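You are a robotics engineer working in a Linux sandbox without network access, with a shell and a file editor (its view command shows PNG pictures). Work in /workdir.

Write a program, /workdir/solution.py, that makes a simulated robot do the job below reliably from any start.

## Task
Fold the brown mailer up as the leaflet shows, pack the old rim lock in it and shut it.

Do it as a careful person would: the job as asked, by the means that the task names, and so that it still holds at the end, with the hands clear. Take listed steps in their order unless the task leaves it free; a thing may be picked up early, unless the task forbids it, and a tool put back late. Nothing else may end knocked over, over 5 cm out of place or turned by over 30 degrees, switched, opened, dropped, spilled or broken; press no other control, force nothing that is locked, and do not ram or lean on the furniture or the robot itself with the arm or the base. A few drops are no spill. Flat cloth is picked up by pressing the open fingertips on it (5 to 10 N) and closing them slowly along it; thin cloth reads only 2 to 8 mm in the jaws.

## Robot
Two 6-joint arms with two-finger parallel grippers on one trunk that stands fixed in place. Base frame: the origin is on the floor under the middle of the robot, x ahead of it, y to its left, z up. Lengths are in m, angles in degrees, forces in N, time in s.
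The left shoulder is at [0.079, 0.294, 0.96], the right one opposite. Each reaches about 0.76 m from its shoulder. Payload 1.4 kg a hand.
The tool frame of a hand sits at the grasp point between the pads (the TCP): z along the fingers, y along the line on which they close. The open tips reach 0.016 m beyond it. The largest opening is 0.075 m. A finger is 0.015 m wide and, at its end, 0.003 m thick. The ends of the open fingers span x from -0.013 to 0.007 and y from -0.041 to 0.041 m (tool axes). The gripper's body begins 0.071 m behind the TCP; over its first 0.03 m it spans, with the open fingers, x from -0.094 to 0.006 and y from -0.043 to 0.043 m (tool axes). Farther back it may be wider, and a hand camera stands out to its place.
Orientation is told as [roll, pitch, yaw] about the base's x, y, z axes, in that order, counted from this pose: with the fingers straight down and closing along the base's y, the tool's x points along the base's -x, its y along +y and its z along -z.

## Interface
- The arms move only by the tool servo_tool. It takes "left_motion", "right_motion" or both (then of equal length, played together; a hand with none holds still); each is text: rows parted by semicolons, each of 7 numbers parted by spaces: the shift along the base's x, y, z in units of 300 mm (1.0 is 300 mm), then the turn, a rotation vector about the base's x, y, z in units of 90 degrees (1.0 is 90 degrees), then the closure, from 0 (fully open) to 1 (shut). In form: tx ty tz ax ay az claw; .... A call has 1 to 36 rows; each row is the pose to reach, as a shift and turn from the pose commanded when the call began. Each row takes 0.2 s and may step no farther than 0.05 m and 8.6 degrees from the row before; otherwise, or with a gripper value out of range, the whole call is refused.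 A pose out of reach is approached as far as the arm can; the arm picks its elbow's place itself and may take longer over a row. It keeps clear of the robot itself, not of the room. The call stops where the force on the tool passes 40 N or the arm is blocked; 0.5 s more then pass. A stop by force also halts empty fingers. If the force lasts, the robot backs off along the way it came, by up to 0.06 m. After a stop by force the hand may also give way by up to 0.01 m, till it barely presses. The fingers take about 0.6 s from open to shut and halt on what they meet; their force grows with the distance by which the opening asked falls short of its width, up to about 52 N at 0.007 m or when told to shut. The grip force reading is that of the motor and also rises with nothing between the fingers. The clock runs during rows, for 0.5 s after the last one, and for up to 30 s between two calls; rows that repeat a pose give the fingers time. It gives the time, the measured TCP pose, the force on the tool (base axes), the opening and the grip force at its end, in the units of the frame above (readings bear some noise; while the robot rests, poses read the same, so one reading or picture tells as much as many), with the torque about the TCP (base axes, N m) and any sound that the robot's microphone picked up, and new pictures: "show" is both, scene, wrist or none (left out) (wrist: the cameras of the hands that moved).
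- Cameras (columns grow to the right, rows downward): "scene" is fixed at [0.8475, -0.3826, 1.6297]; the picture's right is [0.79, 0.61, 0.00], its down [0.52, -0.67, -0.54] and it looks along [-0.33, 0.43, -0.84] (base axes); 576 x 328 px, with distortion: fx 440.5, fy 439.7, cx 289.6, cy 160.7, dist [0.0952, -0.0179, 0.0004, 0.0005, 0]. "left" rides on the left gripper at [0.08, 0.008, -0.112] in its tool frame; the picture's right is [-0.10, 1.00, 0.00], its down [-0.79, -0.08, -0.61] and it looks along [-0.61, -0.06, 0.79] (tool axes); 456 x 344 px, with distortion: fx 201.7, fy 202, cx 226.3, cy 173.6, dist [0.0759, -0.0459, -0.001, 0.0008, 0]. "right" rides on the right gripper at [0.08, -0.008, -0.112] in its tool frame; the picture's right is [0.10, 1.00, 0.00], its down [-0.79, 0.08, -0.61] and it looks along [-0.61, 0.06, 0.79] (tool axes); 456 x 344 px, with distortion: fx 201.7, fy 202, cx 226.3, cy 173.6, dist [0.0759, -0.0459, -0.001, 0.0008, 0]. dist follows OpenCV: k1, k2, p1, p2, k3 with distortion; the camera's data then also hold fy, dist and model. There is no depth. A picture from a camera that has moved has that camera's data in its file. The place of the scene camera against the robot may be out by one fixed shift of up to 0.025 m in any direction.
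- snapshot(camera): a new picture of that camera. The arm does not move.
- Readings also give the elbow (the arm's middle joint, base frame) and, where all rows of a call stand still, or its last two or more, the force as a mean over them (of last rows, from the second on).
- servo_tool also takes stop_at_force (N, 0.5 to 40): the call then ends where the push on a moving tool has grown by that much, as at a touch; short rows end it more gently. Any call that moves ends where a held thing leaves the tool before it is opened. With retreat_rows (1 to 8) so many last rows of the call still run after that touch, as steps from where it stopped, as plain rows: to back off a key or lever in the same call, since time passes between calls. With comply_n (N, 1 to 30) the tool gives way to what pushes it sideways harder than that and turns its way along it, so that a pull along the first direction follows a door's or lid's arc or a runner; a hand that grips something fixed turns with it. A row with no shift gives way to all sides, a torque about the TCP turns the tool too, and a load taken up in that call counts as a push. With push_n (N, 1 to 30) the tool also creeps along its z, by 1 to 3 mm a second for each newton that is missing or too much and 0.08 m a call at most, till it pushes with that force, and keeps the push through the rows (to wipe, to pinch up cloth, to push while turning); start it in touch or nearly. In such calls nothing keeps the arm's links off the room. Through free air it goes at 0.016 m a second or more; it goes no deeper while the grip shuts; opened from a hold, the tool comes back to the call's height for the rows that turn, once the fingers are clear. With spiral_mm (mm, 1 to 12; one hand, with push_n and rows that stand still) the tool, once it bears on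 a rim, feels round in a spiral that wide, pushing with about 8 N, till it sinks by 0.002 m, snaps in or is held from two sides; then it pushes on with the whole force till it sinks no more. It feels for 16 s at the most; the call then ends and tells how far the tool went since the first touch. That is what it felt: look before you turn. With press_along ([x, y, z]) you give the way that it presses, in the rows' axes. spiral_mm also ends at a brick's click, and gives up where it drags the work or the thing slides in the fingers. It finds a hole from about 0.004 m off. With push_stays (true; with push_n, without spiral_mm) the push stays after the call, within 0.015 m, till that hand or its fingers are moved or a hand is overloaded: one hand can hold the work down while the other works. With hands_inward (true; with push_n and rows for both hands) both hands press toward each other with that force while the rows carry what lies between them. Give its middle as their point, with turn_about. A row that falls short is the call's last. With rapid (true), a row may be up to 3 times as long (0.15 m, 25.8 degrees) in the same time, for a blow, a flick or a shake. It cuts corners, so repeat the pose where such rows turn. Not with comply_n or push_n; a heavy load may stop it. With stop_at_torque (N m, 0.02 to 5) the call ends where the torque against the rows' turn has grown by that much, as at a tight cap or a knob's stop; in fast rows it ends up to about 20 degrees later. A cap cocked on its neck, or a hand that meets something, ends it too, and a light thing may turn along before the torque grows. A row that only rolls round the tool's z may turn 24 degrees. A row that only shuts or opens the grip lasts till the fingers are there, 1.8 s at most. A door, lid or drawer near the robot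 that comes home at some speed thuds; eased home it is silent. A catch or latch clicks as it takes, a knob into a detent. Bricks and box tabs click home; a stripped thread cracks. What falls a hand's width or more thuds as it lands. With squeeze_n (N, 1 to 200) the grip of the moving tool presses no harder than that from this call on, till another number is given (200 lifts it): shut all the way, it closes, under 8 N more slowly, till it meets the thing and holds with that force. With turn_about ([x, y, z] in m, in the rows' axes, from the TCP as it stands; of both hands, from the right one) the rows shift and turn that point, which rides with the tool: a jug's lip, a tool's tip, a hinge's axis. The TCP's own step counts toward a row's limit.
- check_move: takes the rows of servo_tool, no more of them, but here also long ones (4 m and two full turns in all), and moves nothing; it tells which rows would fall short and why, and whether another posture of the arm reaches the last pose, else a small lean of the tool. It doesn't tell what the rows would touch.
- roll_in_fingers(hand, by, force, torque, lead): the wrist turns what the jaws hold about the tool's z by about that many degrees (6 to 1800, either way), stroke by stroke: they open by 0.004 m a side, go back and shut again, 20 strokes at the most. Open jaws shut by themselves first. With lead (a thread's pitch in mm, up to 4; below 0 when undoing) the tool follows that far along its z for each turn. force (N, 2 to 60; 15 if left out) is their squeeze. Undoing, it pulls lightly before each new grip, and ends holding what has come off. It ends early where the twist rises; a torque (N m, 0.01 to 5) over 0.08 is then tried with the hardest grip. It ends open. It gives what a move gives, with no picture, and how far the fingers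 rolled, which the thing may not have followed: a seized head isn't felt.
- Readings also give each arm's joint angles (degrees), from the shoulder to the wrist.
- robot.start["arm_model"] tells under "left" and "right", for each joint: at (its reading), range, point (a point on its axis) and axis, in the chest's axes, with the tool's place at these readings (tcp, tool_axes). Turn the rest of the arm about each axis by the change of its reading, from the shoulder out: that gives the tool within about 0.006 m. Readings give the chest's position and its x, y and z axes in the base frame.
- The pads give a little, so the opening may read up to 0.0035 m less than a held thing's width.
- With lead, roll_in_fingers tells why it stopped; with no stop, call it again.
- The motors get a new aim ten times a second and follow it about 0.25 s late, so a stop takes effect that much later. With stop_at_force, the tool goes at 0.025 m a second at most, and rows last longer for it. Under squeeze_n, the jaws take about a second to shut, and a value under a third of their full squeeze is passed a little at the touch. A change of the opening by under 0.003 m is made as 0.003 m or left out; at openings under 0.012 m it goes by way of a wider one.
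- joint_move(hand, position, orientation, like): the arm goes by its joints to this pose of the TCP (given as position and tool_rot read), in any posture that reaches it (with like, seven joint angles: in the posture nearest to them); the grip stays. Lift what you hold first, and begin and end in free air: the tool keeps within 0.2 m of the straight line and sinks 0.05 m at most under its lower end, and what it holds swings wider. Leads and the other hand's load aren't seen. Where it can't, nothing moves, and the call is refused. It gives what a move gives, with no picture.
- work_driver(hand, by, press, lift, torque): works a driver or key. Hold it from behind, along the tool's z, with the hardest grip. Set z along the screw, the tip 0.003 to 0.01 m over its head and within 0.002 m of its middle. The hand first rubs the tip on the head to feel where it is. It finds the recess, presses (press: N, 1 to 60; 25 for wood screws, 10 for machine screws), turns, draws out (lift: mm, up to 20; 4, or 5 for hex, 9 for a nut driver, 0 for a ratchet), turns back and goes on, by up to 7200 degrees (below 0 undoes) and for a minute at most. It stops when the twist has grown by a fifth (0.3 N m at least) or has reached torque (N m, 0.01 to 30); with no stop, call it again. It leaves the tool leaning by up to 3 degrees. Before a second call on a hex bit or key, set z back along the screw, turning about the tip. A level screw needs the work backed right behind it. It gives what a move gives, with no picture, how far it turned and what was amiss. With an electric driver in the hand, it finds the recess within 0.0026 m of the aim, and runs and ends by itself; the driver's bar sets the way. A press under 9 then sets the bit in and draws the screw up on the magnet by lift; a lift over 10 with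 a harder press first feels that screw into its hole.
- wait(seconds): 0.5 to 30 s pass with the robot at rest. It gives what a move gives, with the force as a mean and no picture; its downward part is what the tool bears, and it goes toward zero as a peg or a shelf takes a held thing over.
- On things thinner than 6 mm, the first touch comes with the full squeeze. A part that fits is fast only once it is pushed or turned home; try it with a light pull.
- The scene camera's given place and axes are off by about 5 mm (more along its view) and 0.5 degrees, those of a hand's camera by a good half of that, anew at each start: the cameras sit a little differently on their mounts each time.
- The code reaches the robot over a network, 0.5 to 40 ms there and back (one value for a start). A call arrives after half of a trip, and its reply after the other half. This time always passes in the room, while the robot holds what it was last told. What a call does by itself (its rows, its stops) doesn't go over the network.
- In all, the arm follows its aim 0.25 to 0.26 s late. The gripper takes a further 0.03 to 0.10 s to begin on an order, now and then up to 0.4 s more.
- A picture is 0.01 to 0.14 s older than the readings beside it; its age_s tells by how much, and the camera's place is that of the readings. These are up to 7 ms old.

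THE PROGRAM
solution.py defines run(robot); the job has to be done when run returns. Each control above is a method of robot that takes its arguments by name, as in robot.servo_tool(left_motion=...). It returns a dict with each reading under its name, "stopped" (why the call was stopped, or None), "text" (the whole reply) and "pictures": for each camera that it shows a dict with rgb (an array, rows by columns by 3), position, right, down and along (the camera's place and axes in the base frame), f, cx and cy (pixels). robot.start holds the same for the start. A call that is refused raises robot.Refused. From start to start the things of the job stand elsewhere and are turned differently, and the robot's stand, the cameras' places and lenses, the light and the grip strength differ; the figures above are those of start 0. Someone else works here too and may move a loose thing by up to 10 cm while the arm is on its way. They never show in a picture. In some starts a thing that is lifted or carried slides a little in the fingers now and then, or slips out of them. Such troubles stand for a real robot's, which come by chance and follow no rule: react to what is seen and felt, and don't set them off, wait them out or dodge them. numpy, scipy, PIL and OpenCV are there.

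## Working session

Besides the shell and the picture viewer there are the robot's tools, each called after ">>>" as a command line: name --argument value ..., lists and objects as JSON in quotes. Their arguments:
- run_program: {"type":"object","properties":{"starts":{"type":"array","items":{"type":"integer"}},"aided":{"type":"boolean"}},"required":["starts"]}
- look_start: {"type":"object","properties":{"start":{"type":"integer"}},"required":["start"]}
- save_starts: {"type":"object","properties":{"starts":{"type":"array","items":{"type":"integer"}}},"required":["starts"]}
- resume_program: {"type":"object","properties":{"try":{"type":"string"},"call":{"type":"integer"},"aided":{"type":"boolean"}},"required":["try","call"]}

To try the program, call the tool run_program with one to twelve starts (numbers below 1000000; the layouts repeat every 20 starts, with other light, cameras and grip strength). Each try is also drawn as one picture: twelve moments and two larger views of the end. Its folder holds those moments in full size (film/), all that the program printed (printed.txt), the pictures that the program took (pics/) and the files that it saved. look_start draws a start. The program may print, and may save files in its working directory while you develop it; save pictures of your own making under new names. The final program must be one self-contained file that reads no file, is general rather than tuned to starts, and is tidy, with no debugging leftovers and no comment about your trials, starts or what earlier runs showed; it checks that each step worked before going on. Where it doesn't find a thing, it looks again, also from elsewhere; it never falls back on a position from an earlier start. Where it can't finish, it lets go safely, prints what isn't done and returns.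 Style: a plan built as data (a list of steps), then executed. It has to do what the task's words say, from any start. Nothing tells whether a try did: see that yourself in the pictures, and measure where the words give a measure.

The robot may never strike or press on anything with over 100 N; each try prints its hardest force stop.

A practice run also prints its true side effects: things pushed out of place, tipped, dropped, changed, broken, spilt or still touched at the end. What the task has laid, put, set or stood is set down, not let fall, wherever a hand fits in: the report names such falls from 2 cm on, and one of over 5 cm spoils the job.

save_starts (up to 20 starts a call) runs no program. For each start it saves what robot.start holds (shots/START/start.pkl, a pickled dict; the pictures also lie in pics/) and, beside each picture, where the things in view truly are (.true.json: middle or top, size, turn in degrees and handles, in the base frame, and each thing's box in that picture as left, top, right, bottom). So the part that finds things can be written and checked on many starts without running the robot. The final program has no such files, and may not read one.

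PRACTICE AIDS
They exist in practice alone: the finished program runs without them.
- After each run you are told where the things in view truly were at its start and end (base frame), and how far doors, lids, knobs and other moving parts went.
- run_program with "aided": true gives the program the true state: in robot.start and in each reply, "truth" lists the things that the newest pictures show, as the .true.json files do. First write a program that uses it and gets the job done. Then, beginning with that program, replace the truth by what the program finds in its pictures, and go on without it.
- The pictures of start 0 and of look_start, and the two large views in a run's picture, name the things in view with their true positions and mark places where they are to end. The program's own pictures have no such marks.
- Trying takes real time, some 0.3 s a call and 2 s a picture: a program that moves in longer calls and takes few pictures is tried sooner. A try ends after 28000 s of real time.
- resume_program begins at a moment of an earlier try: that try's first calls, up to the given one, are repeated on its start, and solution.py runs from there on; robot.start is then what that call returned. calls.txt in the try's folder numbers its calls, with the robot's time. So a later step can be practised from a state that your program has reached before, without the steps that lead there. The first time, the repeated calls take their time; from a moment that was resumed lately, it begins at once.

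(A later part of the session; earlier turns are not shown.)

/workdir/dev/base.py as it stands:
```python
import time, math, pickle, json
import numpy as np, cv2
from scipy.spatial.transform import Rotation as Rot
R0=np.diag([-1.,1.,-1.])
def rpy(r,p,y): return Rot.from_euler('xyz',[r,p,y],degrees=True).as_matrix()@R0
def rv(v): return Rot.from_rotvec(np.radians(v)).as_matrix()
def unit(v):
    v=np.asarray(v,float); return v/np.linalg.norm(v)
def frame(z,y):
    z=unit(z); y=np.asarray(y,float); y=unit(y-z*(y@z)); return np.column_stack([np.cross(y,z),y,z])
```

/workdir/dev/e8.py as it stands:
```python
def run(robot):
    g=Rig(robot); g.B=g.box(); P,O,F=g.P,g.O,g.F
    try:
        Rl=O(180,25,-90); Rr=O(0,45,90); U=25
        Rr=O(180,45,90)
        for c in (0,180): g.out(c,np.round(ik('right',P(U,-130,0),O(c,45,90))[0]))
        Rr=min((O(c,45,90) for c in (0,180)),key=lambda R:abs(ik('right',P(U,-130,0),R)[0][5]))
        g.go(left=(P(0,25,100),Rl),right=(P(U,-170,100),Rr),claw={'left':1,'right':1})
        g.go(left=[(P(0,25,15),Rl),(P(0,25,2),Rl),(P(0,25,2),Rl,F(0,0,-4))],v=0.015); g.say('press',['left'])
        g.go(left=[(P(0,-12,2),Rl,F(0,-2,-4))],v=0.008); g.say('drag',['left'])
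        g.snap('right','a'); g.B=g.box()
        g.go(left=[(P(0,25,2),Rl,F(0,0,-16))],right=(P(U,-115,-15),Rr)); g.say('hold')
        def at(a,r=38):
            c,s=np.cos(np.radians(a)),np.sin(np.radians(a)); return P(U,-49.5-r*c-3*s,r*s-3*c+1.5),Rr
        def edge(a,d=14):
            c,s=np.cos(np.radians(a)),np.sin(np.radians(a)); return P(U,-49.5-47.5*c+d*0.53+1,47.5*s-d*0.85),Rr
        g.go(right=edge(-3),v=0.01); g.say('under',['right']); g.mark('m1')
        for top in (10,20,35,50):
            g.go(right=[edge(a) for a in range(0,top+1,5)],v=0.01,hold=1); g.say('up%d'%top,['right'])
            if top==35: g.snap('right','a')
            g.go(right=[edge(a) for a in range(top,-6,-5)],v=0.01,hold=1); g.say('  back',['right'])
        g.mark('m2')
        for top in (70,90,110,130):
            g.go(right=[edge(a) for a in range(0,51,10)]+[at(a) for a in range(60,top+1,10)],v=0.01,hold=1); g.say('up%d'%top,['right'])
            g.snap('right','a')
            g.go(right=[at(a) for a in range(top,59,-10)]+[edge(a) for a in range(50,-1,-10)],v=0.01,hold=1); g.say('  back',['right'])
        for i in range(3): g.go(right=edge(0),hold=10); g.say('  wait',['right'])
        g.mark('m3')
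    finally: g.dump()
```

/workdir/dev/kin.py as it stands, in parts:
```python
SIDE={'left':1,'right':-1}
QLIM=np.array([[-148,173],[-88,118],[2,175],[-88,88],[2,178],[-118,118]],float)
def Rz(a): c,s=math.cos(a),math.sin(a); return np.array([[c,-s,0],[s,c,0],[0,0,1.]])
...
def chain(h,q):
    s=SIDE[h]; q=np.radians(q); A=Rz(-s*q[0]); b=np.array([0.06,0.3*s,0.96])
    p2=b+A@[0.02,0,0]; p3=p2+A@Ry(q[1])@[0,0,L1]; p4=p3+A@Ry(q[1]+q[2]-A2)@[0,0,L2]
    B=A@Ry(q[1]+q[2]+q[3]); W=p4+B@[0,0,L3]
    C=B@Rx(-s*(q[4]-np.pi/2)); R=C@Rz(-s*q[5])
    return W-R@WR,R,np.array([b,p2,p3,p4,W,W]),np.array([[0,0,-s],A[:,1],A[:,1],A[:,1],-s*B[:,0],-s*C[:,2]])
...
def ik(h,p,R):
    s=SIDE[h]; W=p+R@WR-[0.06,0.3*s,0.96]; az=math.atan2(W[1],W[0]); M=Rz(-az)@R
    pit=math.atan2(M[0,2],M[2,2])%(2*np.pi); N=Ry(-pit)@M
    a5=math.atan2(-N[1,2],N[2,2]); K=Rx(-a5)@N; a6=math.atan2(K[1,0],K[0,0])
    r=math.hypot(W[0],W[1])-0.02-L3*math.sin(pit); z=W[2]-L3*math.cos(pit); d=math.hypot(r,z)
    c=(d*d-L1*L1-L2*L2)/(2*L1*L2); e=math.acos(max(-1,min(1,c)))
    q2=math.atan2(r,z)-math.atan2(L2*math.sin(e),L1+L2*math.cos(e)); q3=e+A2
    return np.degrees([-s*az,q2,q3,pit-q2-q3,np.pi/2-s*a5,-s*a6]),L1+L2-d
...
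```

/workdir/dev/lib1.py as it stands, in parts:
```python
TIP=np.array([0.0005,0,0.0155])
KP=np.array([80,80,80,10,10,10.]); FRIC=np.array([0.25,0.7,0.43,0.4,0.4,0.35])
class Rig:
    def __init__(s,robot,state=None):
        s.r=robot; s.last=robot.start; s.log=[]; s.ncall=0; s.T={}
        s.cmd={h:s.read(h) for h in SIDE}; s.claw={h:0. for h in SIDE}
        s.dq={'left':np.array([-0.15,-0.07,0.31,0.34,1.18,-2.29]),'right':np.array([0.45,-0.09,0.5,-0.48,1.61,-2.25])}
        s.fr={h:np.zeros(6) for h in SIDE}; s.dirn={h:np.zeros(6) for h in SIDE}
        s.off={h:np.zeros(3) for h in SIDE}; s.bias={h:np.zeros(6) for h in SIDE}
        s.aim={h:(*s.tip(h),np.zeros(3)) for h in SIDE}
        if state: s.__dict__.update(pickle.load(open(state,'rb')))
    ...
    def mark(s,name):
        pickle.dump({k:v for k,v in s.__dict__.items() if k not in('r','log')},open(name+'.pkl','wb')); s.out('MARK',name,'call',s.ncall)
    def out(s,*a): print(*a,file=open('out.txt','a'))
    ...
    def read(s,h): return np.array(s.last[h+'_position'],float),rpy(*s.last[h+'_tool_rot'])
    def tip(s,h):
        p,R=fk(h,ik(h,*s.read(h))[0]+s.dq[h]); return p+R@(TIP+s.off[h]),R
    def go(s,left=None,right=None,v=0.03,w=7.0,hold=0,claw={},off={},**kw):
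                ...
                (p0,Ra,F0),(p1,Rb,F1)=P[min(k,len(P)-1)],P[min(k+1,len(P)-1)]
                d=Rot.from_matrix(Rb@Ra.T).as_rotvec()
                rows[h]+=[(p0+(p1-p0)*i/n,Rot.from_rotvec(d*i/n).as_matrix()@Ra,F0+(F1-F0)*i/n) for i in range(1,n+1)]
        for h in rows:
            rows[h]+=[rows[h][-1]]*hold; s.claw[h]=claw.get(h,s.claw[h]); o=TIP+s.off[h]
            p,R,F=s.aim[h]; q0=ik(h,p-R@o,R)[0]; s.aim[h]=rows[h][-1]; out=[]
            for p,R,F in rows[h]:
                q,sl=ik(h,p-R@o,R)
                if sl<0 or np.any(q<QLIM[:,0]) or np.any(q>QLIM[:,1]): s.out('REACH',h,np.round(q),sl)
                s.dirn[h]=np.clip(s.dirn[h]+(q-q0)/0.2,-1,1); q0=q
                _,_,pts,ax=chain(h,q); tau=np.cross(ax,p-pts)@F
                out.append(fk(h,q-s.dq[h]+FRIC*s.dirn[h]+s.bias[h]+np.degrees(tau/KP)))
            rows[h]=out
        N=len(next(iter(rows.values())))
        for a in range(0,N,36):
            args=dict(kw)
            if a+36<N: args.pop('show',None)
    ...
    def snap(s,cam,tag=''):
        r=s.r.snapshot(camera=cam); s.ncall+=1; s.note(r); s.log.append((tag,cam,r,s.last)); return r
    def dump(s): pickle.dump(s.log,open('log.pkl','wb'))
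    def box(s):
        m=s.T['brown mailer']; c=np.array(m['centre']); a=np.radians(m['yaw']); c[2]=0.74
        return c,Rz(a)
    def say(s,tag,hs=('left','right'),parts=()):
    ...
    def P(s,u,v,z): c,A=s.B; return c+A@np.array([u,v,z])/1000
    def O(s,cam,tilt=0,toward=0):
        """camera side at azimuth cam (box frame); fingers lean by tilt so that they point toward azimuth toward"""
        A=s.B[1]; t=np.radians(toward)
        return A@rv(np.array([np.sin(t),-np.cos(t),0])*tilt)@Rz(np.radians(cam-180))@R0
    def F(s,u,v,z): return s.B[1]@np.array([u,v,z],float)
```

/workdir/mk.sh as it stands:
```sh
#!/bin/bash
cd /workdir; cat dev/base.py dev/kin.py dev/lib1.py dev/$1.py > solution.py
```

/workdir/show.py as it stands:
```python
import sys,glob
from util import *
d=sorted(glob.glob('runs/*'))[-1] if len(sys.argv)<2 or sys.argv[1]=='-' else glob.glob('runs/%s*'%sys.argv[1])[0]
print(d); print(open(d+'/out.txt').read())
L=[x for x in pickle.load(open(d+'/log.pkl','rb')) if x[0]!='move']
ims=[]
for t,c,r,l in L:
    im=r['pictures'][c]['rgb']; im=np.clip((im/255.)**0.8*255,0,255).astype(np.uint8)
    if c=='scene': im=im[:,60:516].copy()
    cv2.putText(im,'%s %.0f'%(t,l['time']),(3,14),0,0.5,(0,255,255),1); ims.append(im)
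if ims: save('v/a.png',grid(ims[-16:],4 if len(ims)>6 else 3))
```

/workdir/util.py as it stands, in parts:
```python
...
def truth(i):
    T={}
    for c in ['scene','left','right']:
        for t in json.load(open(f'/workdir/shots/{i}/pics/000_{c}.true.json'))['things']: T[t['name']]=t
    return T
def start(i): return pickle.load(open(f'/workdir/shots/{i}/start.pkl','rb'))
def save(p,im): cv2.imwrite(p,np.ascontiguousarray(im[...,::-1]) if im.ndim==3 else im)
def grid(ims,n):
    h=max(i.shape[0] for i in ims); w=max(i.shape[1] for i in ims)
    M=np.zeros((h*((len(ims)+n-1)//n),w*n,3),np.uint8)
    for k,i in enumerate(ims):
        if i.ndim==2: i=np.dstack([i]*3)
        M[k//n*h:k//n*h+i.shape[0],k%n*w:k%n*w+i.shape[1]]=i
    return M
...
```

```bash
cd /workdir; python3 show.py | cut -c1-300
```

```text
runs/016_start16
0 [ 84.  41. 137. -35. 118. -58.]
180 [ 69.  39. 150. -51. 108. 109.]
press t=5.7 box[0, 0, 1] -48.0/0 |l [-15.6, 36.9, 34.4] e[-15.6, 11.9, 32.4] F[1.6, -2.7, -7.8] 
drag t=7.3 box[0, 0, 1] -48.0/0 |l [-19.0, -6.5, 38.3] e[-19.0, 5.5, 36.3] F[1.9, -4.5, -10.8] 
hold t=8.5 box[0, 0, 1] -48.0/0 |l [-16.4, 30.1, 22.7] e[-16.4, 5.1, 20.7] F[2.3, 1.9, -3.8] |r [147.9, -203.9, 78.9] e[122.9, -88.9, 93.9] F[-15.9, 24.2, 23.4] 
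under t=9.6 box[0, 0, 1] -48.0/0 |r [152.1, -184.3, 74.7] e[127.1, -95.7, 89.1] F[-16.6, 21.3, 26.0] 
MARK m1 call 6
up10 t=11.0 box[0, 0, 1] -48.0/0 |r [150.8, -182.0, 88.9] e[125.8, -94.1, 92.5] F[-14.7, 23.8, 22.5] 
  back t=12.5 box[0, 0, 1] -48.0/0 |r [147.8, -178.2, 76.8] e[122.8, -89.8, 92.8] F[-15.5, 21.2, 25.1] 
up20 t=14.3 box[0, 0, 1] -48.0/0 |r [149.9, -179.4, 96.9] e[124.9, -93.7, 92.6] F[-13.4, 26.0, 19.1] 
  back t=16.2 box[0, 0, 1] -48.0/0 |r [148.8, -180.9, 75.8] e[123.8, -92.5, 91.8] F[-15.4, 22.2, 24.3] 
up35 t=18.6 box[0, 0, 1] -48.0/0 |r [148.2, -170.6, 110.3] e[123.2, -90.6, 95.0] F[-11.8, 27.7, 15.5] 
  back t=21.2 box[0, 0, 1] -48.0/0 |r [147.3, -179.0, 77.3] e[122.3, -90.6, 93.3] F[-14.9, 22.0, 23.8] 
up50 t=24.1 box[0, 0, 1] -48.0/0 |r [148.4, -161.8, 120.9] e[123.4, -90.2, 96.4] F[-10.8, 29.0, 13.1] 
  back t=27.3 box[0, 0, 1] -48.0/0 |r [148.1, -180.2, 77.0] e[123.1, -91.8, 93.1] F[-15.1, 22.0, 24.3] 
MARK m2 call 15
up70 t=29.6 box[0, 0, 1] -48.0/0 |r [148.2, -156.2, 132.3] e[123.2, -90.9, 96.1] F[-9.8, 29.6, 11.5] 
  back t=32.0 box[0, 0, 1] -48.0/0 |r [149.1, -181.6, 80.0] e[124.1, -93.0, 91.9] F[-15.0, 22.8, 23.7] 
up90 t=34.8 box[0, 0, 1] -48.0/0 |r [151.0, -147.1, 128.6] e[126.0, -94.6, 89.1] F[-11.1, 27.0, 14.2] 
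  back t=37.6 box[0, 0, 1] -48.0/0 |r [149.3, -181.5, 80.2] e[124.3, -92.9, 92.1] F[-15.3, 21.7, 24.9] 
up110 t=40.7 box[0, 0, 1] -48.0/0 |r [152.3, -135.3, 127.5] e[127.3, -96.0, 89.3] F[-11.5, 25.6, 15.2] 
  back t=43.9 box[0, 0, 1] -48.0/0 |r [150.1, -182.4, 79.6] e[125.1, -93.8, 91.5] F[-15.5, 21.7, 25.2] 
up130 t=47.5 box[0, 0, 1] -48.0/0 |r [151.1, -123.1, 121.8] e[126.1, -95.7, 89.3] F[-11.5, 24.2, 15.7] 
  back t=51.1 box[0, 0, 1] -48.0/0 |r [149.3, -181.1, 80.2] e[124.3, -92.5, 92.1] F[-15.2, 22.5, 24.0] 
  wait t=53.8 box[0, 0, 1] -48.0/0 |r [149.4, -181.2, 80.1] e[124.4, -92.6, 92.0] F[-15.2, 22.6, 23.9] 
  wait t=56.6 box[0, 0, 1] -48.0/0 |r [149.5, -181.3, 80.0] e[124.5, -92.7, 91.9] F[-15.3, 22.5, 24.1] 
  wait t=59.3 box[0, 0, 1] -48.0/0 |r [149.5, -181.4, 80.0] e[124.5, -92.9, 91.9] F[-15.3, 22.5, 24.0] 
MARK m3 call 30
```

```bash
cd /workdir; ls runs/016_start16/film | head -20; python3 -c "
from util import *
import glob
f=sorted(glob.glob('runs/016_start16/film/*'))
save('v/b.png',grid([cv2.imread(x)[...,::-1] for x in (f[3],f[8])],2))
"
```

```text
00_0s.png
01_6s.png
02_11s.png
03_16s.png
04_24s.png
05_30s.png
06_35s.png
07_41s.png
08_47s.png
09_54s.png
10_59s.png
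11_59s.png
```

View /workdir/v/b.png

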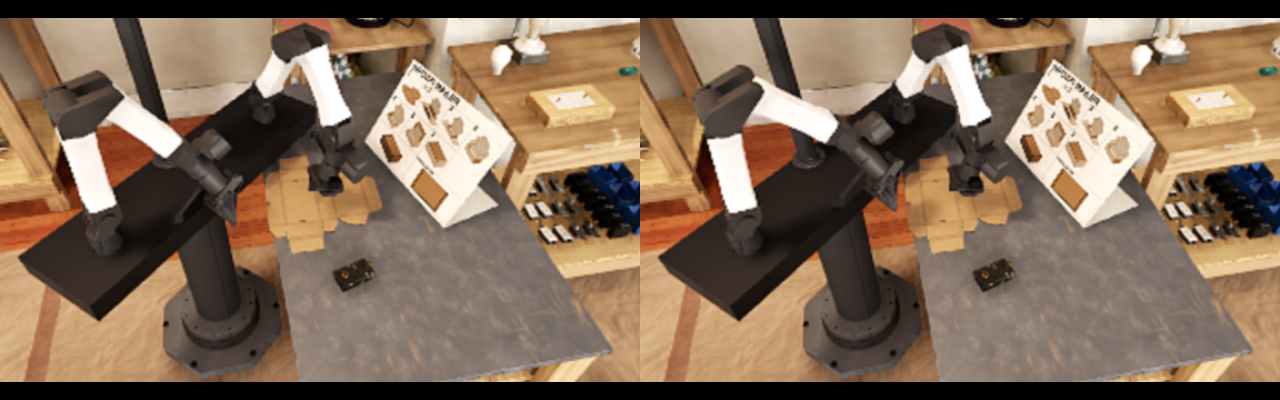

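```bash
cd /workdir; cat > dev/e7.py <<'E'
def rows(g,h,L):
    p0,Ra=g.cmd[h]
    return ';'.join(' '.join('%.6f'%x for x in [*((p-p0)/0.3),*(Rot.from_matrix(R@Ra.T).as_rotvec()/(np.pi/2)),1]) for p,R in L)
def ok(h,p,R):
    q,sl=ik(h,p,R); return sl>0.01 and np.all(q>QLIM[:,0]+5) and np.all(q<QLIM[:,1]-5)
def rnd(rng,h,p,maxt=55):
    for k in range(200):
        t=rng.uniform(0,2*np.pi); az=np.arctan2(p[1]-0.3*SIDE[h],p[0]-0.06)
        R=rv(np.array([np.sin(t),-np.cos(t),0])*maxt*rng.uniform()**0.6)@Rz(az+rng.uniform(-1.9,1.9))@R0
        if ok(h,p,R): return R
def run(robot):
    g=Rig(robot); rng=np.random.default_rng(0); D=[]; R=rpy(0,0,0)
    for h in SIDE:
        o='left' if h=='right' else 'right'
        g.go(**{h:(np.array([0.38,0.2*SIDE[h],0.98]),R),o:(np.array([0.3,0.6*SIDE[o],0.98]),rpy(0,0,50*SIDE[o]))},claw={'left':1,'right':1})
        n=0
        while n<350:
            y=rng.uniform(-0.15,0.45)*SIDE[h]; z=rng.uniform(0.74,0.88); p=np.array([0.38,y,z]); R1=rnd(rng,h,p)
            if R1 is None: continue
            L=[(p-[0.008*i,0,0],R1) for i in range(36)]
            k=[ok(h,*x) for x in L]+[False]; L=L[:k.index(False)]
            if len(L)<12: continue
            try: r=robot.check_move(**{h+'_motion':rows(g,h,L)})
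            except robot.Refused as e: g.out(e); continue
            D.append((h,L,r['text'])); n+=1
    g.go(left=(np.array([0.36,0.2,0.9]),R),right=(np.array([0.36,-0.2,0.9]),R))
    n=0
    while n<700:
        c=np.array([rng.uniform(0.33,0.45),rng.uniform(-0.1,0.15),0.78]); a=rng.uniform(-1.2,1.2); d=np.array([np.sin(a),np.cos(a),rng.uniform(-0.2,0.2)])
        Rl=rnd(rng,'left',c,45); Rr=rnd(rng,'right',c,45)
        if Rl is None or Rr is None: continue
        A=[(c+d*(0.14-0.004*i),Rl) for i in range(36)]; B=[(c-d*(0.14-0.004*i),Rr) for i in range(36)]
        if not all(ok('left',*x) for x in A[::5]) or not all(ok('right',*x) for x in B[::5]): continue
        try: r=robot.check_move(left_motion=rows(g,'left',A),right_motion=rows(g,'right',B))
        except robot.Refused as e: g.out(e); continue
        D.append(('both',(A,B),r['text'])); n+=1
    pickle.dump(D,open('D.pkl','wb')); g.dump()
E
./mk.sh e7
```

```text
(no output)
```

>>> run_program --starts '[18]' --aided true

```text
start 18: the program ran to its end; ended at 33 s after 1403 calls; force stops 0; side effects: none; picture: runs/017_start18/film.png
truly, at the start (base frame, m): brown mailer middle [0.322, 0.023, 0.741], turned -73.0 degrees; old rim lock middle [0.569, -0.189, 0.75], turned -48.0 degrees; brown mailer inside top [0.326, 0.024, 0.743], turned -73.0 degrees; brown mailer left outer wall middle [0.288, 0.13, 0.741], turned to -0.0 degrees (shut 90.0, open 0.0); brown mailer right inner wall middle [0.372, -0.136, 0.741], turned to 0.0 degrees (shut 90.0, open 0.0); brown mailer left wall top middle [0.28, 0.156, 0.741], turned to -0.0 degrees (shut 90.0, open 0.0); brown mailer left back ear middle [0.359, 0.146, 0.741], turned to 0.0 degrees (shut 90.0, open 0.0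); brown mailer right wall top middle [0.364, -0.11, 0.741], turned to 0.0 degrees (shut 90.0, open 0.0); brown mailer left inner wall middle [0.272, 0.182, 0.741], turned to 0.0 degrees (shut 90.0, open 0.0); brown mailer right outer wall middle [0.356, -0.084, 0.741], turned to -0.0 degrees (shut 90.0, open 0.0); brown mailer left front ear middle [0.221, 0.103, 0.741], turned to -0.0 degrees (shut 90.0, open 0.0); brown mailer right front ear middle [0.285, -0.1, 0.741], turned to -0.0 degrees (shut 90.0, open 0.0); brown mailer back wall middle [0.392, 0.045, 0.741], turned to -0.0 degrees (shut 90.0, open 0.0); brown mailer right back ear middle [0.423, -0.056, 0.741], turned to 0.0 degrees (shut 90.0, open 0.0); brown mailer left lid wing middle [0.433, 0.157, 0.741], turned to 0.0 degrees (shut 90.0, open 0.0); brown mailer front wall middle [0.252, 0.001, 0.741], turned to 0.0 degrees (shut 90.0, open 0.0)
truly, at the end (base frame, m): brown mailer middle [0.322, 0.023, 0.741], turned -73.0 degrees; old rim lock middle [0.569, -0.189, 0.75], turned -48.0 degrees; brown mailer inside top [0.326, 0.024, 0.743], turned -73.0 degrees; brown mailer left back ear middle [0.359, 0.146, 0.741], turned to 0.0 degrees (shut 90.0, open 0.0); brown mailer right inner wall middle [0.372, -0.136, 0.741], turned to 0.0 degrees (shut 90.0, open 0.0); brown mailer right wall top middle [0.364, -0.11, 0.741], turned to 0.0 degrees (shut 90.0, open 0.0); brown mailer left lid wing middle [0.433, 0.157, 0.741], turned to 0.0 degrees (shut 90.0, open 0.0); brown mailer right outer wall middle [0.356, -0.084, 0.741], turned to -0.0 degrees (shut 90.0, open 0.0); brown mailer left outer wall middle [0.288, 0.13, 0.741], turned to -0.0 degrees (shut 90.0, open 0.0); brown mailer left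 wall top middle [0.28, 0.156, 0.741], turned to -0.0 degrees (shut 90.0, open 0.0); brown mailer left inner wall middle [0.272, 0.182, 0.741], turned to 0.0 degrees (shut 90.0, open 0.0); brown mailer right front ear middle [0.285, -0.1, 0.741], turned to -0.0 degrees (shut 90.0, open 0.0); brown mailer back wall middle [0.392, 0.045, 0.741], turned to -0.0 degrees (shut 90.0, open 0.0); brown mailer right back ear middle [0.423, -0.056, 0.741], turned to 0.0 degrees (shut 90.0, open 0.0); brown mailer lid middle [0.461, 0.067, 0.741], turned to -0.0 degrees (shut 90.0, open 0.0); brown mailer left front ear middle [0.221, 0.103, 0.741], turned to -0.0 degrees (shut 90.0, open 0.0)
truly, parts that move: brown mailer left outer wall turns from 90 (shut) to 0 (open) degrees: -0 at the start, -0 to -0 on the way, -0 at the end; brown mailer right inner wall turns from 90 (shut) to 0 (open) degrees: 0 at the start, 0 to 0 on the way, 0 at the end; brown mailer left wall top turns from 90 (shut) to 0 (open) degrees: -0 at the start, -0 to -0 on the way, -0 at the end; brown mailer left back ear turns from 90 (shut) to 0 (open) degrees: 0 at the start, 0 to 0 on the way, 0 at the end; brown mailer right wall top turns from 90 (shut) to 0 (open) degrees: 0 at the start, 0 to 0 on the way, 0 at the end; brown mailer left inner wall turns from 90 (shut) to 0 (open) degrees: 0 at the start, 0 to 0 on the way, 0 at the end; brown mailer right outer wall turns from 90 (shut) to 0 (open) degrees: -0 at the start, -0 to -0 on the way, -0 at the end; brown mailer left front ear turns from 90 (shut) to 0 (open) degrees: -0 at the start, -0 to -0 on the way, -0 at the end
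```

```bash
cd /workdir; python3 -c "
import pickle,glob,re,collections
D=pickle.load(open(sorted(glob.glob('runs/*/D.pkl'))[-1],'rb'))
C=collections.Counter((h,tuple(re.findall(r'\(row \d+: ([^;]*);',t))) for h,L,t in D)
for k,v in C.most_common(): print(v,k)
for h,L,t in D[:4]+D[-6:]: print(h,len(L),t[:330])
"
```

```text
395 ('both', ())
313 ('right', ("the arm would meet the robot's body",))
307 ('left', ("the arm would meet the robot's body",))
125 ('both', ('the arm would meet the other arm',))
65 ('both', ('the arm would meet the other arm', 'the arm would meet the other arm'))
56 ('both', ("the arm would meet the robot's body",))
38 ('left', ())
28 ('both', ("the arm can't take that pose from this posture",))
23 ('right', ())
12 ('both', ('joint 4 at its end (1 is at the shoulder)',))
11 ('right', ('joint 4 at its end (1 is at the shoulder)',))
8 ('both', ('the arm would meet the other arm', "the arm would meet the robot's body"))
4 ('left', ('joint 4 at its end (1 is at the shoulder)',))
4 ('both', ('the arm would meet the other arm', "the arm can't take that pose from this posture"))
3 ('both', ('the arm would meet the other arm', 'joint 4 at its end (1 is at the shoulder)'))
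2 ('right', ("the arm can't take that pose from this posture",))
2 ('both', ("the arm would meet the robot's body", 'the arm would meet the other arm'))
1 ('left', ('the arm would meet the other arm',))
1 ('right', ('joint 6 at its end (1 is at the shoulder)',))
1 ('both', ('joint 4 at its end (1 is at the shoulder)', "the arm would meet the robot's body"))
1 ('both', ('the arm is stretched',))
left 28 left hand would fall short: row 24, 25, 26, 27, 28 (row 24: the arm would meet the robot's body; short by 0.01 m and 0.0 degrees; no clear posture reaches the last pose from here)
left 36 left hand would fall short: row 26, 27, 28, 29, 30, 31, 32, 33, 34, 35, 36 (row 26: the arm would meet the robot's body; short by 0.005 m and 0.0 degrees; no clear posture reaches the last pose from here)
left 32 left hand would fall short: row 19, 20, 21, 22, 23, 24, 25, 26, 27, 28, 29, 30, 31, 32 (row 19: the arm would meet the robot's body; short by 0.005 m and 0.0 degrees; no clear posture reaches the last pose from here)
left 36 left hand would fall short: row 28, 29, 30, 31, 32, 33, 34, 35, 36 (row 28: the arm would meet the robot's body; short by 0.006 m and 0.0 degrees; no clear posture reaches the last pose from here)
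both 2 every row is in reach
both 2 left hand would fall short: row 1, 2 (row 1: the arm would meet the other arm; short by 0.006 m and 5.0 degrees; no clear posture reaches the last pose from here; it does with the tool turned by [-15.0, -2.0, 0.0] degrees about the base axes)
right hand would fall short: row 1 (row 1: the arm would meet the other arm; short by 0
both 2 every row is in reach
both 2 every row is in reach
both 2 every row is in reach
both 2 every row is in reach
```

```bash
cd /workdir; cat dev/base.py dev/kin.py > k.py; cat > t7.py <<'E'
import pickle,glob,re,collections
from k import *
from scipy.optimize import least_squares
D=pickle.load(open(sorted(glob.glob('runs/*/D.pkl'))[-1],'rb'))
S=[]
for h,L,t in D:
    m=re.search(r"\(row (\d+): the arm would meet the robot's body; short by ([\d.]+) m and ([\d.]+)",t)
    if h!='both' and m and int(m[1])>1:
        p,R=L[int(m[1])-1]; S.append((h,p+[float(m[2]),0,0],R,float(m[3])))
print(len(S))
p=np.array([s[1] for s in S]); R=np.array([s[2] for s in S]); sg=np.array([SIDE[s[0]] for s in S])
def links(h,p,R):
    q=ik(h,p,R)[0]; _,_,pts,ax=chain(h,q); return pts,ax
PA=[links(*s[:3]) for s in S]; pts=np.array([x[0] for x in PA]); ax=np.array([x[1] for x in PA])
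def plate(P,X,z0,z1):
    d=np.stack([P[...,0]-X,np.maximum(P[...,2]-z1,z0-P[...,2])],-1)
    return np.linalg.norm(np.maximum(d,0),axis=-1)+np.minimum(d.max(-1),0)
init=np.array([[0.09,0,-0.12,0.03],[-0.044,0,-0.166,0.04],[-0.044,0.05,-0.085,0.03],[-0.044,-0.05,-0.085,0.03],[0,0,0,0.01],[-0.085,0,-0.085,0.03],[0.03,0,-0.12,0.02],[0.13,0,-0.16,0.02],[-0.044,0,-0.12,0.04]])
def f(x,arg=False):
    X,z0,z1=x[:3]; B=x[3:].reshape(-1,4); d=[]
    for b in B:
        v=np.stack([np.full(len(p),b[0]),b[1]*sg,np.full(len(p),b[2])],-1)
        d.append(plate(p+np.einsum('nij,nj->ni',R,v),X,z0,z1)-b[3]-0.01)
    d=np.array(d)
    return d.argmin(0) if arg else np.r_[d.min(0)*1000,(x[3:]-init.ravel())*20]
r=least_squares(f,np.r_[0.12,0.82,0.9,init.ravel()],loss='soft_l1',f_scale=2)
print(r.x[:3].round(3)); print(np.c_[r.x[3:].reshape(-1,4).round(3),np.bincount(f(r.x,True),minlength=len(init))]); e=f(r.x)[:len(p)]; print(np.percentile(e,[1,5,25,50,75,95,99]).round(1))
print('tip x pct',np.percentile(p[:,0],[5,25,50,75,95]).round(3))
n=0
for h,L,t in D:
    if h=='both' and 'other arm' in t:
        n+=1
        if n<25: print(re.findall(r"(left|right) hand would fall short: row ([\d, ]+) \(row \d+: the arm would meet the other arm; short by ([\d.]+)",t))
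E
python3 t7.py | cut -c1-200
```

```text
620
[0.153 0.805 0.855]
[[ 1.11e-01 -5.00e-02 -8.50e-02 -3.10e-02  1.90e+01]
 [-4.10e-02 -1.00e-03 -1.74e-01  3.10e-02  2.10e+01]
 [ 7.00e-03  4.40e-02 -6.90e-02 -5.00e-03  3.20e+01]
 [-2.20e-02 -3.00e-03 -6.50e-02  3.80e-02  1.41e+02]
 [-2.00e-03  1.00e-03  0.00e+00  1.20e-02  1.78e+02]
 [-6.90e-02 -1.80e-02 -7.70e-02  2.90e-02  7.30e+01]
 [ 3.00e-03  9.00e-03 -1.11e-01  1.80e-02  0.00e+00]
 [ 8.50e-02  1.20e-02 -1.23e-01  1.50e-02  1.41e+02]
 [-5.30e-02  8.00e-03 -1.12e-01  3.90e-02  1.50e+01]]
[-23.2  -6.4  -1.9  -0.    2.1  12.4  41.2]
tip x pct [0.165 0.174 0.196 0.252 0.31 ]
[('left', '1', '0.111'), ('right', '1', '0.115')]
[('right', '10', '0.004')]
[('left', '1', '0.075'), ('right', '1', '0.085')]
[('left', '10', '0.004')]
[('left', '1, 2', '0.017'), ('right', '1', '0.008')]
[('left', '8', '0.004')]
[('left', '1, 2, 27', '0.015'), ('right', '1, 2', '0.009')]
[('left', '27', '0.003')]
[('left', '5', '0.003')]
[('right', '35', '0.004')]
[('left', '1, 2, 3, 35, 36', '0.04'), ('right', '1', '0.029')]
[('right', '20', '0.004')]
[('left', '1', '0.053'), ('right', '1, 36', '0.03')]
[('right', '11', '0.003')]
[('left', '14', '0.004')]
[('right', '7', '0.003')]
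[('left', '7', '0.004')]
[('left', '1', '0.01'), ('right', '1', '0.072')]
[('left', '9', '0.004')]
[('left', '1, 2, 3', '0.027'), ('right', '1, 2', '0.041')]
[('left', '21', '0.003')]
[('left', '1', '0.044'), ('right', '1', '0.024')]
[('left', '1, 2, 3, 4, 5, 6, 7, 8, 9, 10, 11, 12, 13, 14, 15, 16, 17, 18, 19, 20, 21, 22', '0.102'), ('right', '1, 2, 3, 4', '0.163')]
[('left', '2', '0.004'), ('right', '1, 2', '0.009')]
```

```bash
cd /workdir; python3 - <<'E'
import re
s=open('dev/lib1.py').read()
s=s.replace("class Rig:","""BALLS=np.array([[0,0,0,.012],[-.022,0,-.065,.04],[-.065,0,-.08,.035],[-.05,0,-.112,.04],[-.044,0,-.174,.035],[.085,0,-.123,.02],[0,.04,-.075,.01],[0,-.04,-.075,.01]])
def margin(h,p,R):
    q,sl=ik(h,p-R@TIP,R); P=p+(BALLS[:,:3]-TIP)@R.T
    d=np.stack([P[:,0]-0.153,np.maximum(P[:,2]-0.855,0.805-P[:,2])],-1)
    pl=(np.linalg.norm(np.maximum(d,0),axis=-1)+np.minimum(d.max(-1),0)-BALLS[:,3]-0.01).min()
    return min(sl*1000,pl*1000,2*np.min(q-QLIM[:,0]),2*np.min(QLIM[:,1]-q))
class Rig:""")
s=s.replace("if sl<0 or np.any(q<QLIM[:,0]) or np.any(q>QLIM[:,1]): s.out('REACH',h,np.round(q),sl)","if margin(h,p+R@(TIP-o),R)<-8: s.dump(); raise RuntimeError('REACH %s %s %.3f %.0f'%(h,np.round(q),sl,margin(h,p,R)))")
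open('dev/lib1.py','w').write(s)
s=open('dev/e8.py').read()
s=s.replace("Rl=O(180,25,-90)","Rl=O(170,30,-50)").replace("P(0,-12,2)","P(0,-30,2)").replace("g.go(left=[(P(0,25,2),Rl,F(0,0,-16))]","g.go(left=[(P(0,25,2),Rl,F(0,0,-16))]")
s=s.replace("Rr=min((O(c,45,90) for c in (0,180)),key=lambda R:abs(ik('right',P(U,-130,0),R)[0][5]))","Rr=O(0,45,90)")
open('dev/e8.py','w').write(s)
E
./mk.sh e8; cat > t8.py <<'E'
from solution import *
from util import start
class R: start=start(11)
g=Rig(R); g.B=g.box(); P,O=g.P,g.O
for c in (0,180): print(c,[round(margin('right',P(25,v-50,z),O(c,45,90))) for v,z in ((-120,100),(-115,-15),(-50,40),(-10,20))])
print([round(margin('left',P(0,v,z),O(170,30,-50))) for v,z in ((25,100),(25,0),(-30,0))])
E
python3 t8.py
```

```text
Traceback (most recent call last):
  File "/workdir/t8.py", line 4, in <module>
    g=Rig(R); g.B=g.box(); P,O=g.P,g.O
                  ~~~~~^^
  File "/workdir/solution.py", line 112, in box
    m=s.T['brown mailer']; c=np.array(m['centre']); a=np.radians(m['yaw']); c[2]=0.74
      ~~~^^^^^^^^^^^^^^^^
KeyError: 'brown mailer'
```

```bash
cd /workdir; cat > t8.py <<'E'
from solution import *
from util import start,truth
class R: start=start(11)
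R.start['truth']=list(truth(11).values())
g=Rig(R); g.B=g.box(); P,O=g.P,g.O
for c in (0,180): print(c,[round(margin('right',P(25,v-50,z),O(c,45,90))) for v,z in ((-120,100),(-115,-15),(-50,40),(-10,20))])
print([round(margin('left',P(0,v,z),O(170,30,-50))) for v,z in ((25,100),(25,0),(-30,0))])
E
python3 t8.py
```

```text
0 [11, -29, 35, 54]
180 [17, -13, 39, 58]
[70, 87, 107]
```

```bash
cd /workdir; cat >> t8.py <<'E'
for c in (200,20):
  for tw in (110,125): print(c,tw,[round(margin('right',P(30,v-50,z),O(c,45,tw))) for v,z in ((-120,100),(-115,-15),(-50,40),(-10,20))])
E
python3 t8.py; sed -i 's/Rr=O(0,45,90)$/Rr=O(200,45,110)/; s/U=25/U=30/; s/P(U,-170,100)/P(U,-160,100)/' dev/e8.py; ./mk.sh e8; grep -n "Rr=" dev/e8.py
```

```text
0 [11, -29, 35, 54]
180 [17, -13, 39, 58]
[70, 87, 107]
200 110 [41, -2, 50, 77]
200 125 [62, 20, 76, 100]
20 110 [9, 0, 15, 17]
20 125 [-6, -5, 6, 10]
4:        Rl=O(170,30,-50); Rr=O(0,45,90); U=30
5:        Rr=O(180,45,90)
7:        Rr=O(200,45,110)
```

>>> run_program --starts '[11]' --aided true

```text
start 11: the program ran to its end; ended at 59 s after 30 calls; force stops 0; side effects: lock mailer is still touched; lock mailer front is still touched; picture: runs/018_start11/film.png
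truly, at the start (base frame, m): brown mailer middle [0.407, 0.002, 0.741], turned -49.0 degrees; old rim lock middle [0.64, -0.132, 0.75], turned 96.0 degrees; brown mailer inside top [0.41, 0.005, 0.743], turned -49.0 degrees; brown mailer left inner wall middle [0.298, 0.127, 0.741], turned to 0.0 degrees (shut 90.0, open 0.0); brown mailer left wall top middle [0.315, 0.107, 0.741], turned to -0.0 degrees (shut 90.0, open 0.0); brown mailer right front ear middle [0.423, -0.125, 0.741], turned to -0.0 degrees (shut 90.0, open 0.0); brown mailer left outer wall middle [0.333, 0.087, 0.741], turned to -0.0 degrees (shut 90.0, open 0.0); brown mailer left back ear middle [0.392, 0.129, 0.741], turned to 0.0 degrees (shut 90.0, open 0.0); brown mailer left front ear middle [0.283, 0.034, 0.741], turned to -0.0 degrees (shut 90.0, open 0.0); brown mailer front wall middle [0.353, -0.046, 0.741], turned to 0.0 degrees (shut 90.0, open 0.0); brown mailer right outer wall middle [0.482, -0.082, 0.741], turned to -0.0 degrees (shut 90.0, open 0.0); brown mailer left lid wing middle [0.455, 0.169, 0.741], turned to 0.0 degrees (shut 90.0, open 0.0); brown mailer right wall top middle [0.5, -0.103, 0.741], turned to 0.0 degrees (shut 90.0, open 0.0); brown mailer right inner wall middle [0.517, -0.123, 0.741], turned to 0.0 degrees (shut 90.0, open 0.0); brown mailer back wall middle [0.463, 0.051, 0.741], turned to -0.0 degrees (shut 90.0, open 0.0); brown mailer lid middle [0.517, 0.098, 0.741], turned to -0.0 degrees (shut 90.0, open 0.0)
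truly, at the end (base frame, m): brown mailer middle [0.382, -0.022, 0.741], turned -47.0 degrees; old rim lock middle [0.64, -0.132, 0.75], turned 96.0 degrees; brown mailer inside top [0.385, -0.019, 0.743], turned -47.0 degrees; brown mailer front wall middle [0.328, -0.072, 0.741], turned to -0.0 degrees (shut 90.0, open 0.0); brown mailer back wall middle [0.436, 0.028, 0.742], turned to 0.3 degrees (shut 90.0, open 0.0); brown mailer right front ear middle [0.401, -0.149, 0.742], turned to 0.0 degrees (shut 90.0, open 0.0); brown mailer left back ear middle [0.363, 0.105, 0.742], turned to 0.0 degrees (shut 90.0, open 0.0); brown mailer left outer wall middle [0.305, 0.06, 0.742], turned to 0.0 degrees (shut 90.0, open 0.0); brown mailer lid middle [0.489, 0.077, 0.742], turned to -0.0 degrees (shut 90.0, open 0.0); brown mailer right back ear middle [0.507, -0.051, 0.742], turned to 0.0 degrees (shut 90.0, open 0.0); brown mailer right outer wall middle [0.459, -0.105, 0.742], turned to 0.0 degrees (shut 90.0, open 0.0); brown mailer left wall top middle [0.287, 0.08, 0.742], turned to -0.0 degrees (shut 90.0, open 0.0); brown mailer left front ear middle [0.257, 0.007, 0.742], turned to 0.0 degrees (shut 90.0, open 0.0); brown mailer left lid wing middle [0.425, 0.146, 0.742], turned to 0.0 degrees (shut 90.0, open 0.0); brown mailer right wall top middle [0.477, -0.125, 0.742], turned to -0.0 degrees (shut 90.0, open 0.0); brown mailer right lid wing middle [0.553, 0.009, 0.742], turned to 0.0 degrees (shut 90.0, open 0.0)
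truly, parts that move: brown mailer left inner wall turns from 90 (shut) to 0 (open) degrees: 0 at the start, 0 to 0 on the way, -0 at the end; brown mailer left wall top turns from 90 (shut) to 0 (open) degrees: -0 at the start, -0 to -0 on the way, -0 at the end; brown mailer right front ear turns from 90 (shut) to 0 (open) degrees: -0 at the start, -0 to -0 on the way, 0 at the end; brown mailer left outer wall turns from 90 (shut) to 0 (open) degrees: -0 at the start, -0 to -0 on the way, 0 at the end; brown mailer left back ear turns from 90 (shut) to 0 (open) degrees: 0 at the start, 0 to 0 on the way, 0 at the end; brown mailer left front ear turns from 90 (shut) to 0 (open) degrees: -0 at the start, -0 to -0 on the way, 0 at the end; brown mailer front wall turns from 90 (shut) to 0 (open) degrees: 0 at the start, 0 to 9.9 on the way, -0 at the end; brown mailer right outer wall turns from 90 (shut) to 0 (open) degrees: -0 at the start, -0 to -0 on the way, 0 at the end
```

```bash
cd /workdir; python3 show.py | cut -c1-300
```

```text
runs/018_start11
0 [ 45.  41. 160. -66.  93. -87.]
180 [ 22.  40. 157. -60.  77.  76.]
press t=4.8 box[0, 0, 1] -49.0/0 |l [0.4, 24.5, 6.3] e[0.4, -0.5, 4.3] F[0.4, -0.1, -5.1] 
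drag t=6.7 box[3, -37, 1] -47.0/0 |l [5.7, -25.6, 10.4] e[5.7, 4.4, 8.4] F[0.4, -2.9, -5.8] 
hold t=8.1 box[0, 0, 1] -47.0/0 |l [-0.7, 16.6, 4.3] e[-0.7, -8.4, 2.3] F[0.2, 1.0, -16.5] |r [31.2, -113.4, -15.6] e[1.2, 1.6, -0.6] F[0.2, 0.4, 0.2] 
under t=9.2 box[-1, 1, 1] -47.0/0 |r [27.5, -97.6, -20.8] e[-2.5, -9.1, -6.4] F[-0.8, 2.5, -1.0] 
MARK m1 call 6
up10 t=10.6 box[-1, 1, 1] -47.0/0 |r [27.8, -99.2, -11.9] e[-2.2, -11.3, -8.2] F[-1.0, 2.8, -0.6] fw=6
  back t=12.1 box[-1, 2, 1] -47.0/0 |r [28.8, -96.6, -22.2] e[-1.2, -8.2, -6.2] F[-0.4, 2.0, 0.5] 
up20 t=13.8 box[-1, 2, 2] -47.0/0 |r [28.4, -99.2, -7.5] e[-1.6, -13.5, -11.8] F[-0.4, 1.3, 2.2] fw=8
  back t=15.8 box[-1, 2, 1] -47.0/0 |r [29.1, -96.2, -21.5] e[-0.9, -7.8, -5.5] F[-1.0, 2.1, -0.8] 
up35 t=18.1 box[-1, 2, 2] -47.0/1 |r [27.2, -99.3, -1.6] e[-2.8, -19.3, -16.9] F[-0.3, 1.5, 3.5] fw=10
  back t=20.7 box[-2, 3, 1] -47.0/0 |r [28.4, -96.0, -21.1] e[-1.6, -7.6, -5.0] F[-1.0, 2.5, -1.4] 
up50 t=23.6 box[-2, 3, 1] -47.0/0 |r [29.9, -71.2, 25.2] e[-0.1, 0.4, 0.7] F[0.2, -0.5, 0.6] 
  back t=26.7 box[-2, 3, 1] -47.0/0 |r [29.9, -81.8, -7.6] e[-0.1, 6.6, 8.4] F[-0.5, 1.8, -3.9] 
MARK m2 call 15
up70 t=29.1 box[-2, 3, 1] -47.0/0 |r [30.1, -64.3, 37.3] e[0.1, 1.0, 1.1] F[-0.1, 0.1, -0.5] 
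  back t=31.4 box[-2, 3, 1] -47.0/0 |r [30.2, -85.1, -7.2] e[0.2, 3.5, 4.7] F[-0.8, 0.8, -2.9] 
up90 t=34.1 box[-2, 3, 1] -47.0/0 |r [30.1, -52.9, 38.2] e[0.1, -0.4, -1.3] F[-0.3, 0.5, -0.8] 
  back t=36.9 box[-2, 3, 1] -47.0/0 |r [29.0, -85.5, -7.0] e[-1.0, 3.1, 4.9] F[-0.1, 0.4, -1.8] 
up110 t=40.0 box[-2, 3, 1] -47.0/0 |r [29.8, -39.4, 36.4] e[-0.2, -0.1, -1.9] F[-0.1, 0.3, -0.5] 
  back t=43.2 box[-2, 3, 1] -47.0/0 |r [28.9, -85.2, -6.9] e[-1.1, 3.3, 5.0] F[-0.3, 0.6, -2.5] 
up130 t=46.8 box[-2, 3, 1] -47.0/0 |r [30.8, -25.9, 31.6] e[0.8, 1.5, -1.0] F[0.2, -0.9, 0.8] 
  back t=50.3 box[-2, 3, 1] -47.0/0 |r [27.1, -85.5, -6.9] e[-2.9, 3.1, 5.0] F[0.2, -0.3, -2.1] 
  wait t=53.0 box[-2, 3, 1] -47.0/0 |r [27.2, -85.4, -7.0] e[-2.8, 3.2, 4.9] F[0.2, -0.3, -2.1] 
  wait t=55.8 box[-2, 3, 1] -47.0/0 |r [27.2, -85.3, -7.0] e[-2.8, 3.2, 4.9] F[0.2, -0.3, -2.1] 
  wait t=58.5 box[-2, 3, 1] -47.0/0 |r [27.3, -85.3, -7.0] e[-2.7, 3.3, 4.9] F[0.2, -0.3, -2.1] 
MARK m3 call 30
```

```bash
cd /workdir; cat > dev/e8.py <<'E'
def run(robot):
    g=Rig(robot); g.B=g.box(); P,O,F=g.P,g.O,g.F
    try:
        Rl=O(170,30,-50); Rr=O(205,45,115); U=35
        g.go(left=(P(0,5,100),Rl),right=(P(U,-160,100),Rr),claw={'left':1,'right':1})
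        g.go(left=[(P(0,5,15),Rl),(P(0,5,5),Rl),(P(0,5,5),Rl,F(0,0,-4))],v=0.015); g.say('press',['left'])
        g.go(left=[(P(0,-62,5),Rl,F(0,-2,-4))],v=0.008); g.say('drag',['left'])
        g.snap('right','a'); g.B=g.box(); p=g.tip('left')[0]
        g.go(left=[(p,Rl,F(0,0,-18))],right=(P(U,-112,-22),Rr)); g.say('hold')
        def at(a,r=32):
            c,s=np.cos(np.radians(a)),np.sin(np.radians(a)); return P(U,-49.5-r*c-3*s,r*s-3*c+1.5)
        def edge(a,d=22):
            c,s=np.cos(np.radians(a)),np.sin(np.radians(a)); return P(U,-49.5-47.5*c+d*0.53+1,47.5*s-d*0.85)
        way=lambda a: edge(a) if a<=50 else at(a)
        g.go(right=(edge(-5),Rr),v=0.01); g.say('under',['right']); g.mark('m1')
        f=np.zeros(3); a0=0
        for top in (20,50,90,130):
            for a in list(range(a0,top+1,10)):
                for k in range(2):
                    g.go(right=(way(a),Rr,f),v=0.01); e=way(a)-g.tip('right')[0]; f=f+np.clip(e*150,-2,2)
                    if np.linalg.norm(e)<0.004: break
                g.say('up%d'%a,['right'])
            g.snap('right','a'); f=np.zeros(3); a0=max(0,top-70)
            g.go(right=[(way(a),Rr) for a in range(top,a0-11,-10)],v=0.01,hold=3); g.say('  back',['right'])
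        for i in range(2): g.go(right=(way(a0-10),Rr),hold=20); g.say('  wait',['right'])
        g.mark('m3')
    finally: g.dump()
E
./mk.sh e8
```

```text
(no output)
```

>>> run_program --starts '[11]' --aided true

```text
start 11: the program ran to its end; ended at 62 s after 58 calls; force stops 0; side effects: lock mailer is still touched; picture: runs/019_start11/film.png
truly, at the start (base frame, m): brown mailer middle [0.407, 0.002, 0.741], turned -49.0 degrees; old rim lock middle [0.64, -0.132, 0.75], turned 96.0 degrees; brown mailer inside top [0.41, 0.005, 0.743], turned -49.0 degrees; brown mailer left inner wall middle [0.298, 0.127, 0.741], turned to 0.0 degrees (shut 90.0, open 0.0); brown mailer left wall top middle [0.315, 0.107, 0.741], turned to -0.0 degrees (shut 90.0, open 0.0); brown mailer right front ear middle [0.423, -0.125, 0.741], turned to -0.0 degrees (shut 90.0, open 0.0); brown mailer left outer wall middle [0.333, 0.087, 0.741], turned to -0.0 degrees (shut 90.0, open 0.0); brown mailer left back ear middle [0.392, 0.129, 0.741], turned to 0.0 degrees (shut 90.0, open 0.0); brown mailer left front ear middle [0.283, 0.034, 0.741], turned to -0.0 degrees (shut 90.0, open 0.0); brown mailer front wall middle [0.353, -0.046, 0.741], turned to 0.0 degrees (shut 90.0, open 0.0); brown mailer right outer wall middle [0.482, -0.082, 0.741], turned to -0.0 degrees (shut 90.0, open 0.0); brown mailer left lid wing middle [0.455, 0.169, 0.741], turned to 0.0 degrees (shut 90.0, open 0.0); brown mailer right wall top middle [0.5, -0.103, 0.741], turned to 0.0 degrees (shut 90.0, open 0.0); brown mailer right inner wall middle [0.517, -0.123, 0.741], turned to 0.0 degrees (shut 90.0, open 0.0); brown mailer back wall middle [0.463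, 0.051, 0.741], turned to -0.0 degrees (shut 90.0, open 0.0); brown mailer lid middle [0.517, 0.098, 0.741], turned to -0.0 degrees (shut 90.0, open 0.0)
truly, at the end (base frame, m): brown mailer middle [0.379, -0.024, 0.741], turned -43.0 degrees; old rim lock middle [0.64, -0.132, 0.75], turned 96.0 degrees; brown mailer inside top [0.382, -0.021, 0.743], turned -43.0 degrees; brown mailer front wall middle [0.336, -0.07, 0.761], turned to 54.5 degrees (shut 90.0, open 0.0); brown mailer back wall middle [0.429, 0.03, 0.742], turned to 0.0 degrees (shut 90.0, open 0.0); brown mailer right front ear middle [0.415, -0.142, 0.76], turned to 0.0 degrees (shut 90.0, open 0.0); brown mailer left outer wall middle [0.297, 0.052, 0.742], turned to 0.1 degrees (shut 90.0, open 0.0); brown mailer left back ear middle [0.35, 0.101, 0.742], turned to 0.0 degrees (shut 90.0, open 0.0); brown mailer left front ear middle [0.259, 0.002, 0.76], turned to 0.0 degrees (shut 90.0, open 0.0); brown mailer left wall top middle [0.277, 0.071, 0.742], turned to -0.0 degrees (shut 90.0, open 0.0); brown mailer right outer wall middle [0.462, -0.1, 0.742], turned to 0.0 degrees (shut 90.0, open 0.0); brown mailer right back ear middle [0.506, -0.043, 0.742], turned to 0.0 degrees (shut 90.0, open 0.0); brown mailer lid middle [0.478, 0.083, 0.742], turned to -0.0 degrees (shut 90.0, open 0.0); brown mailer right wall top middle [0.482, -0.119, 0.742], turned to -0.0 degrees (shut 90.0, open 0.0); brown mailer left inner wall middle [0.257, 0.089, 0.742], turned to -0.0 degrees (shut 90.0, open 0.0); brown mailer left lid wing middle [0.41, 0.147, 0.742], turned to 0.0 degrees (shut 90.0, open 0.0)
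truly, parts that move: brown mailer left inner wall turns from 90 (shut) to 0 (open) degrees: 0 at the start, 0 to 0 on the way, -0 at the end; brown mailer left wall top turns from 90 (shut) to 0 (open) degrees: -0 at the start, -0 to -0 on the way, -0 at the end; brown mailer right front ear turns from 90 (shut) to 0 (open) degrees: -0 at the start, -0 to -0 on the way, 0 at the end; brown mailer left outer wall turns from 90 (shut) to 0 (open) degrees: -0 at the start, -0 to 0.1 on the way, 0.1 at the end; brown mailer left back ear turns from 90 (shut) to 0 (open) degrees: 0 at the start, 0 to 0 on the way, 0 at the end; brown mailer left front ear turns from 90 (shut) to 0 (open) degrees: -0 at the start, -0 to -0 on the way, 0 at the end; brown mailer front wall turns from 90 (shut) to 0 (open) degrees: 0 at the start, 0 to 107.4 on the way, 54.5 at the end; brown mailer right outer wall turns from 90 (shut) to 0 (open) degrees: -0 at the start, -0 to -0 on the way, 0 at the end
```

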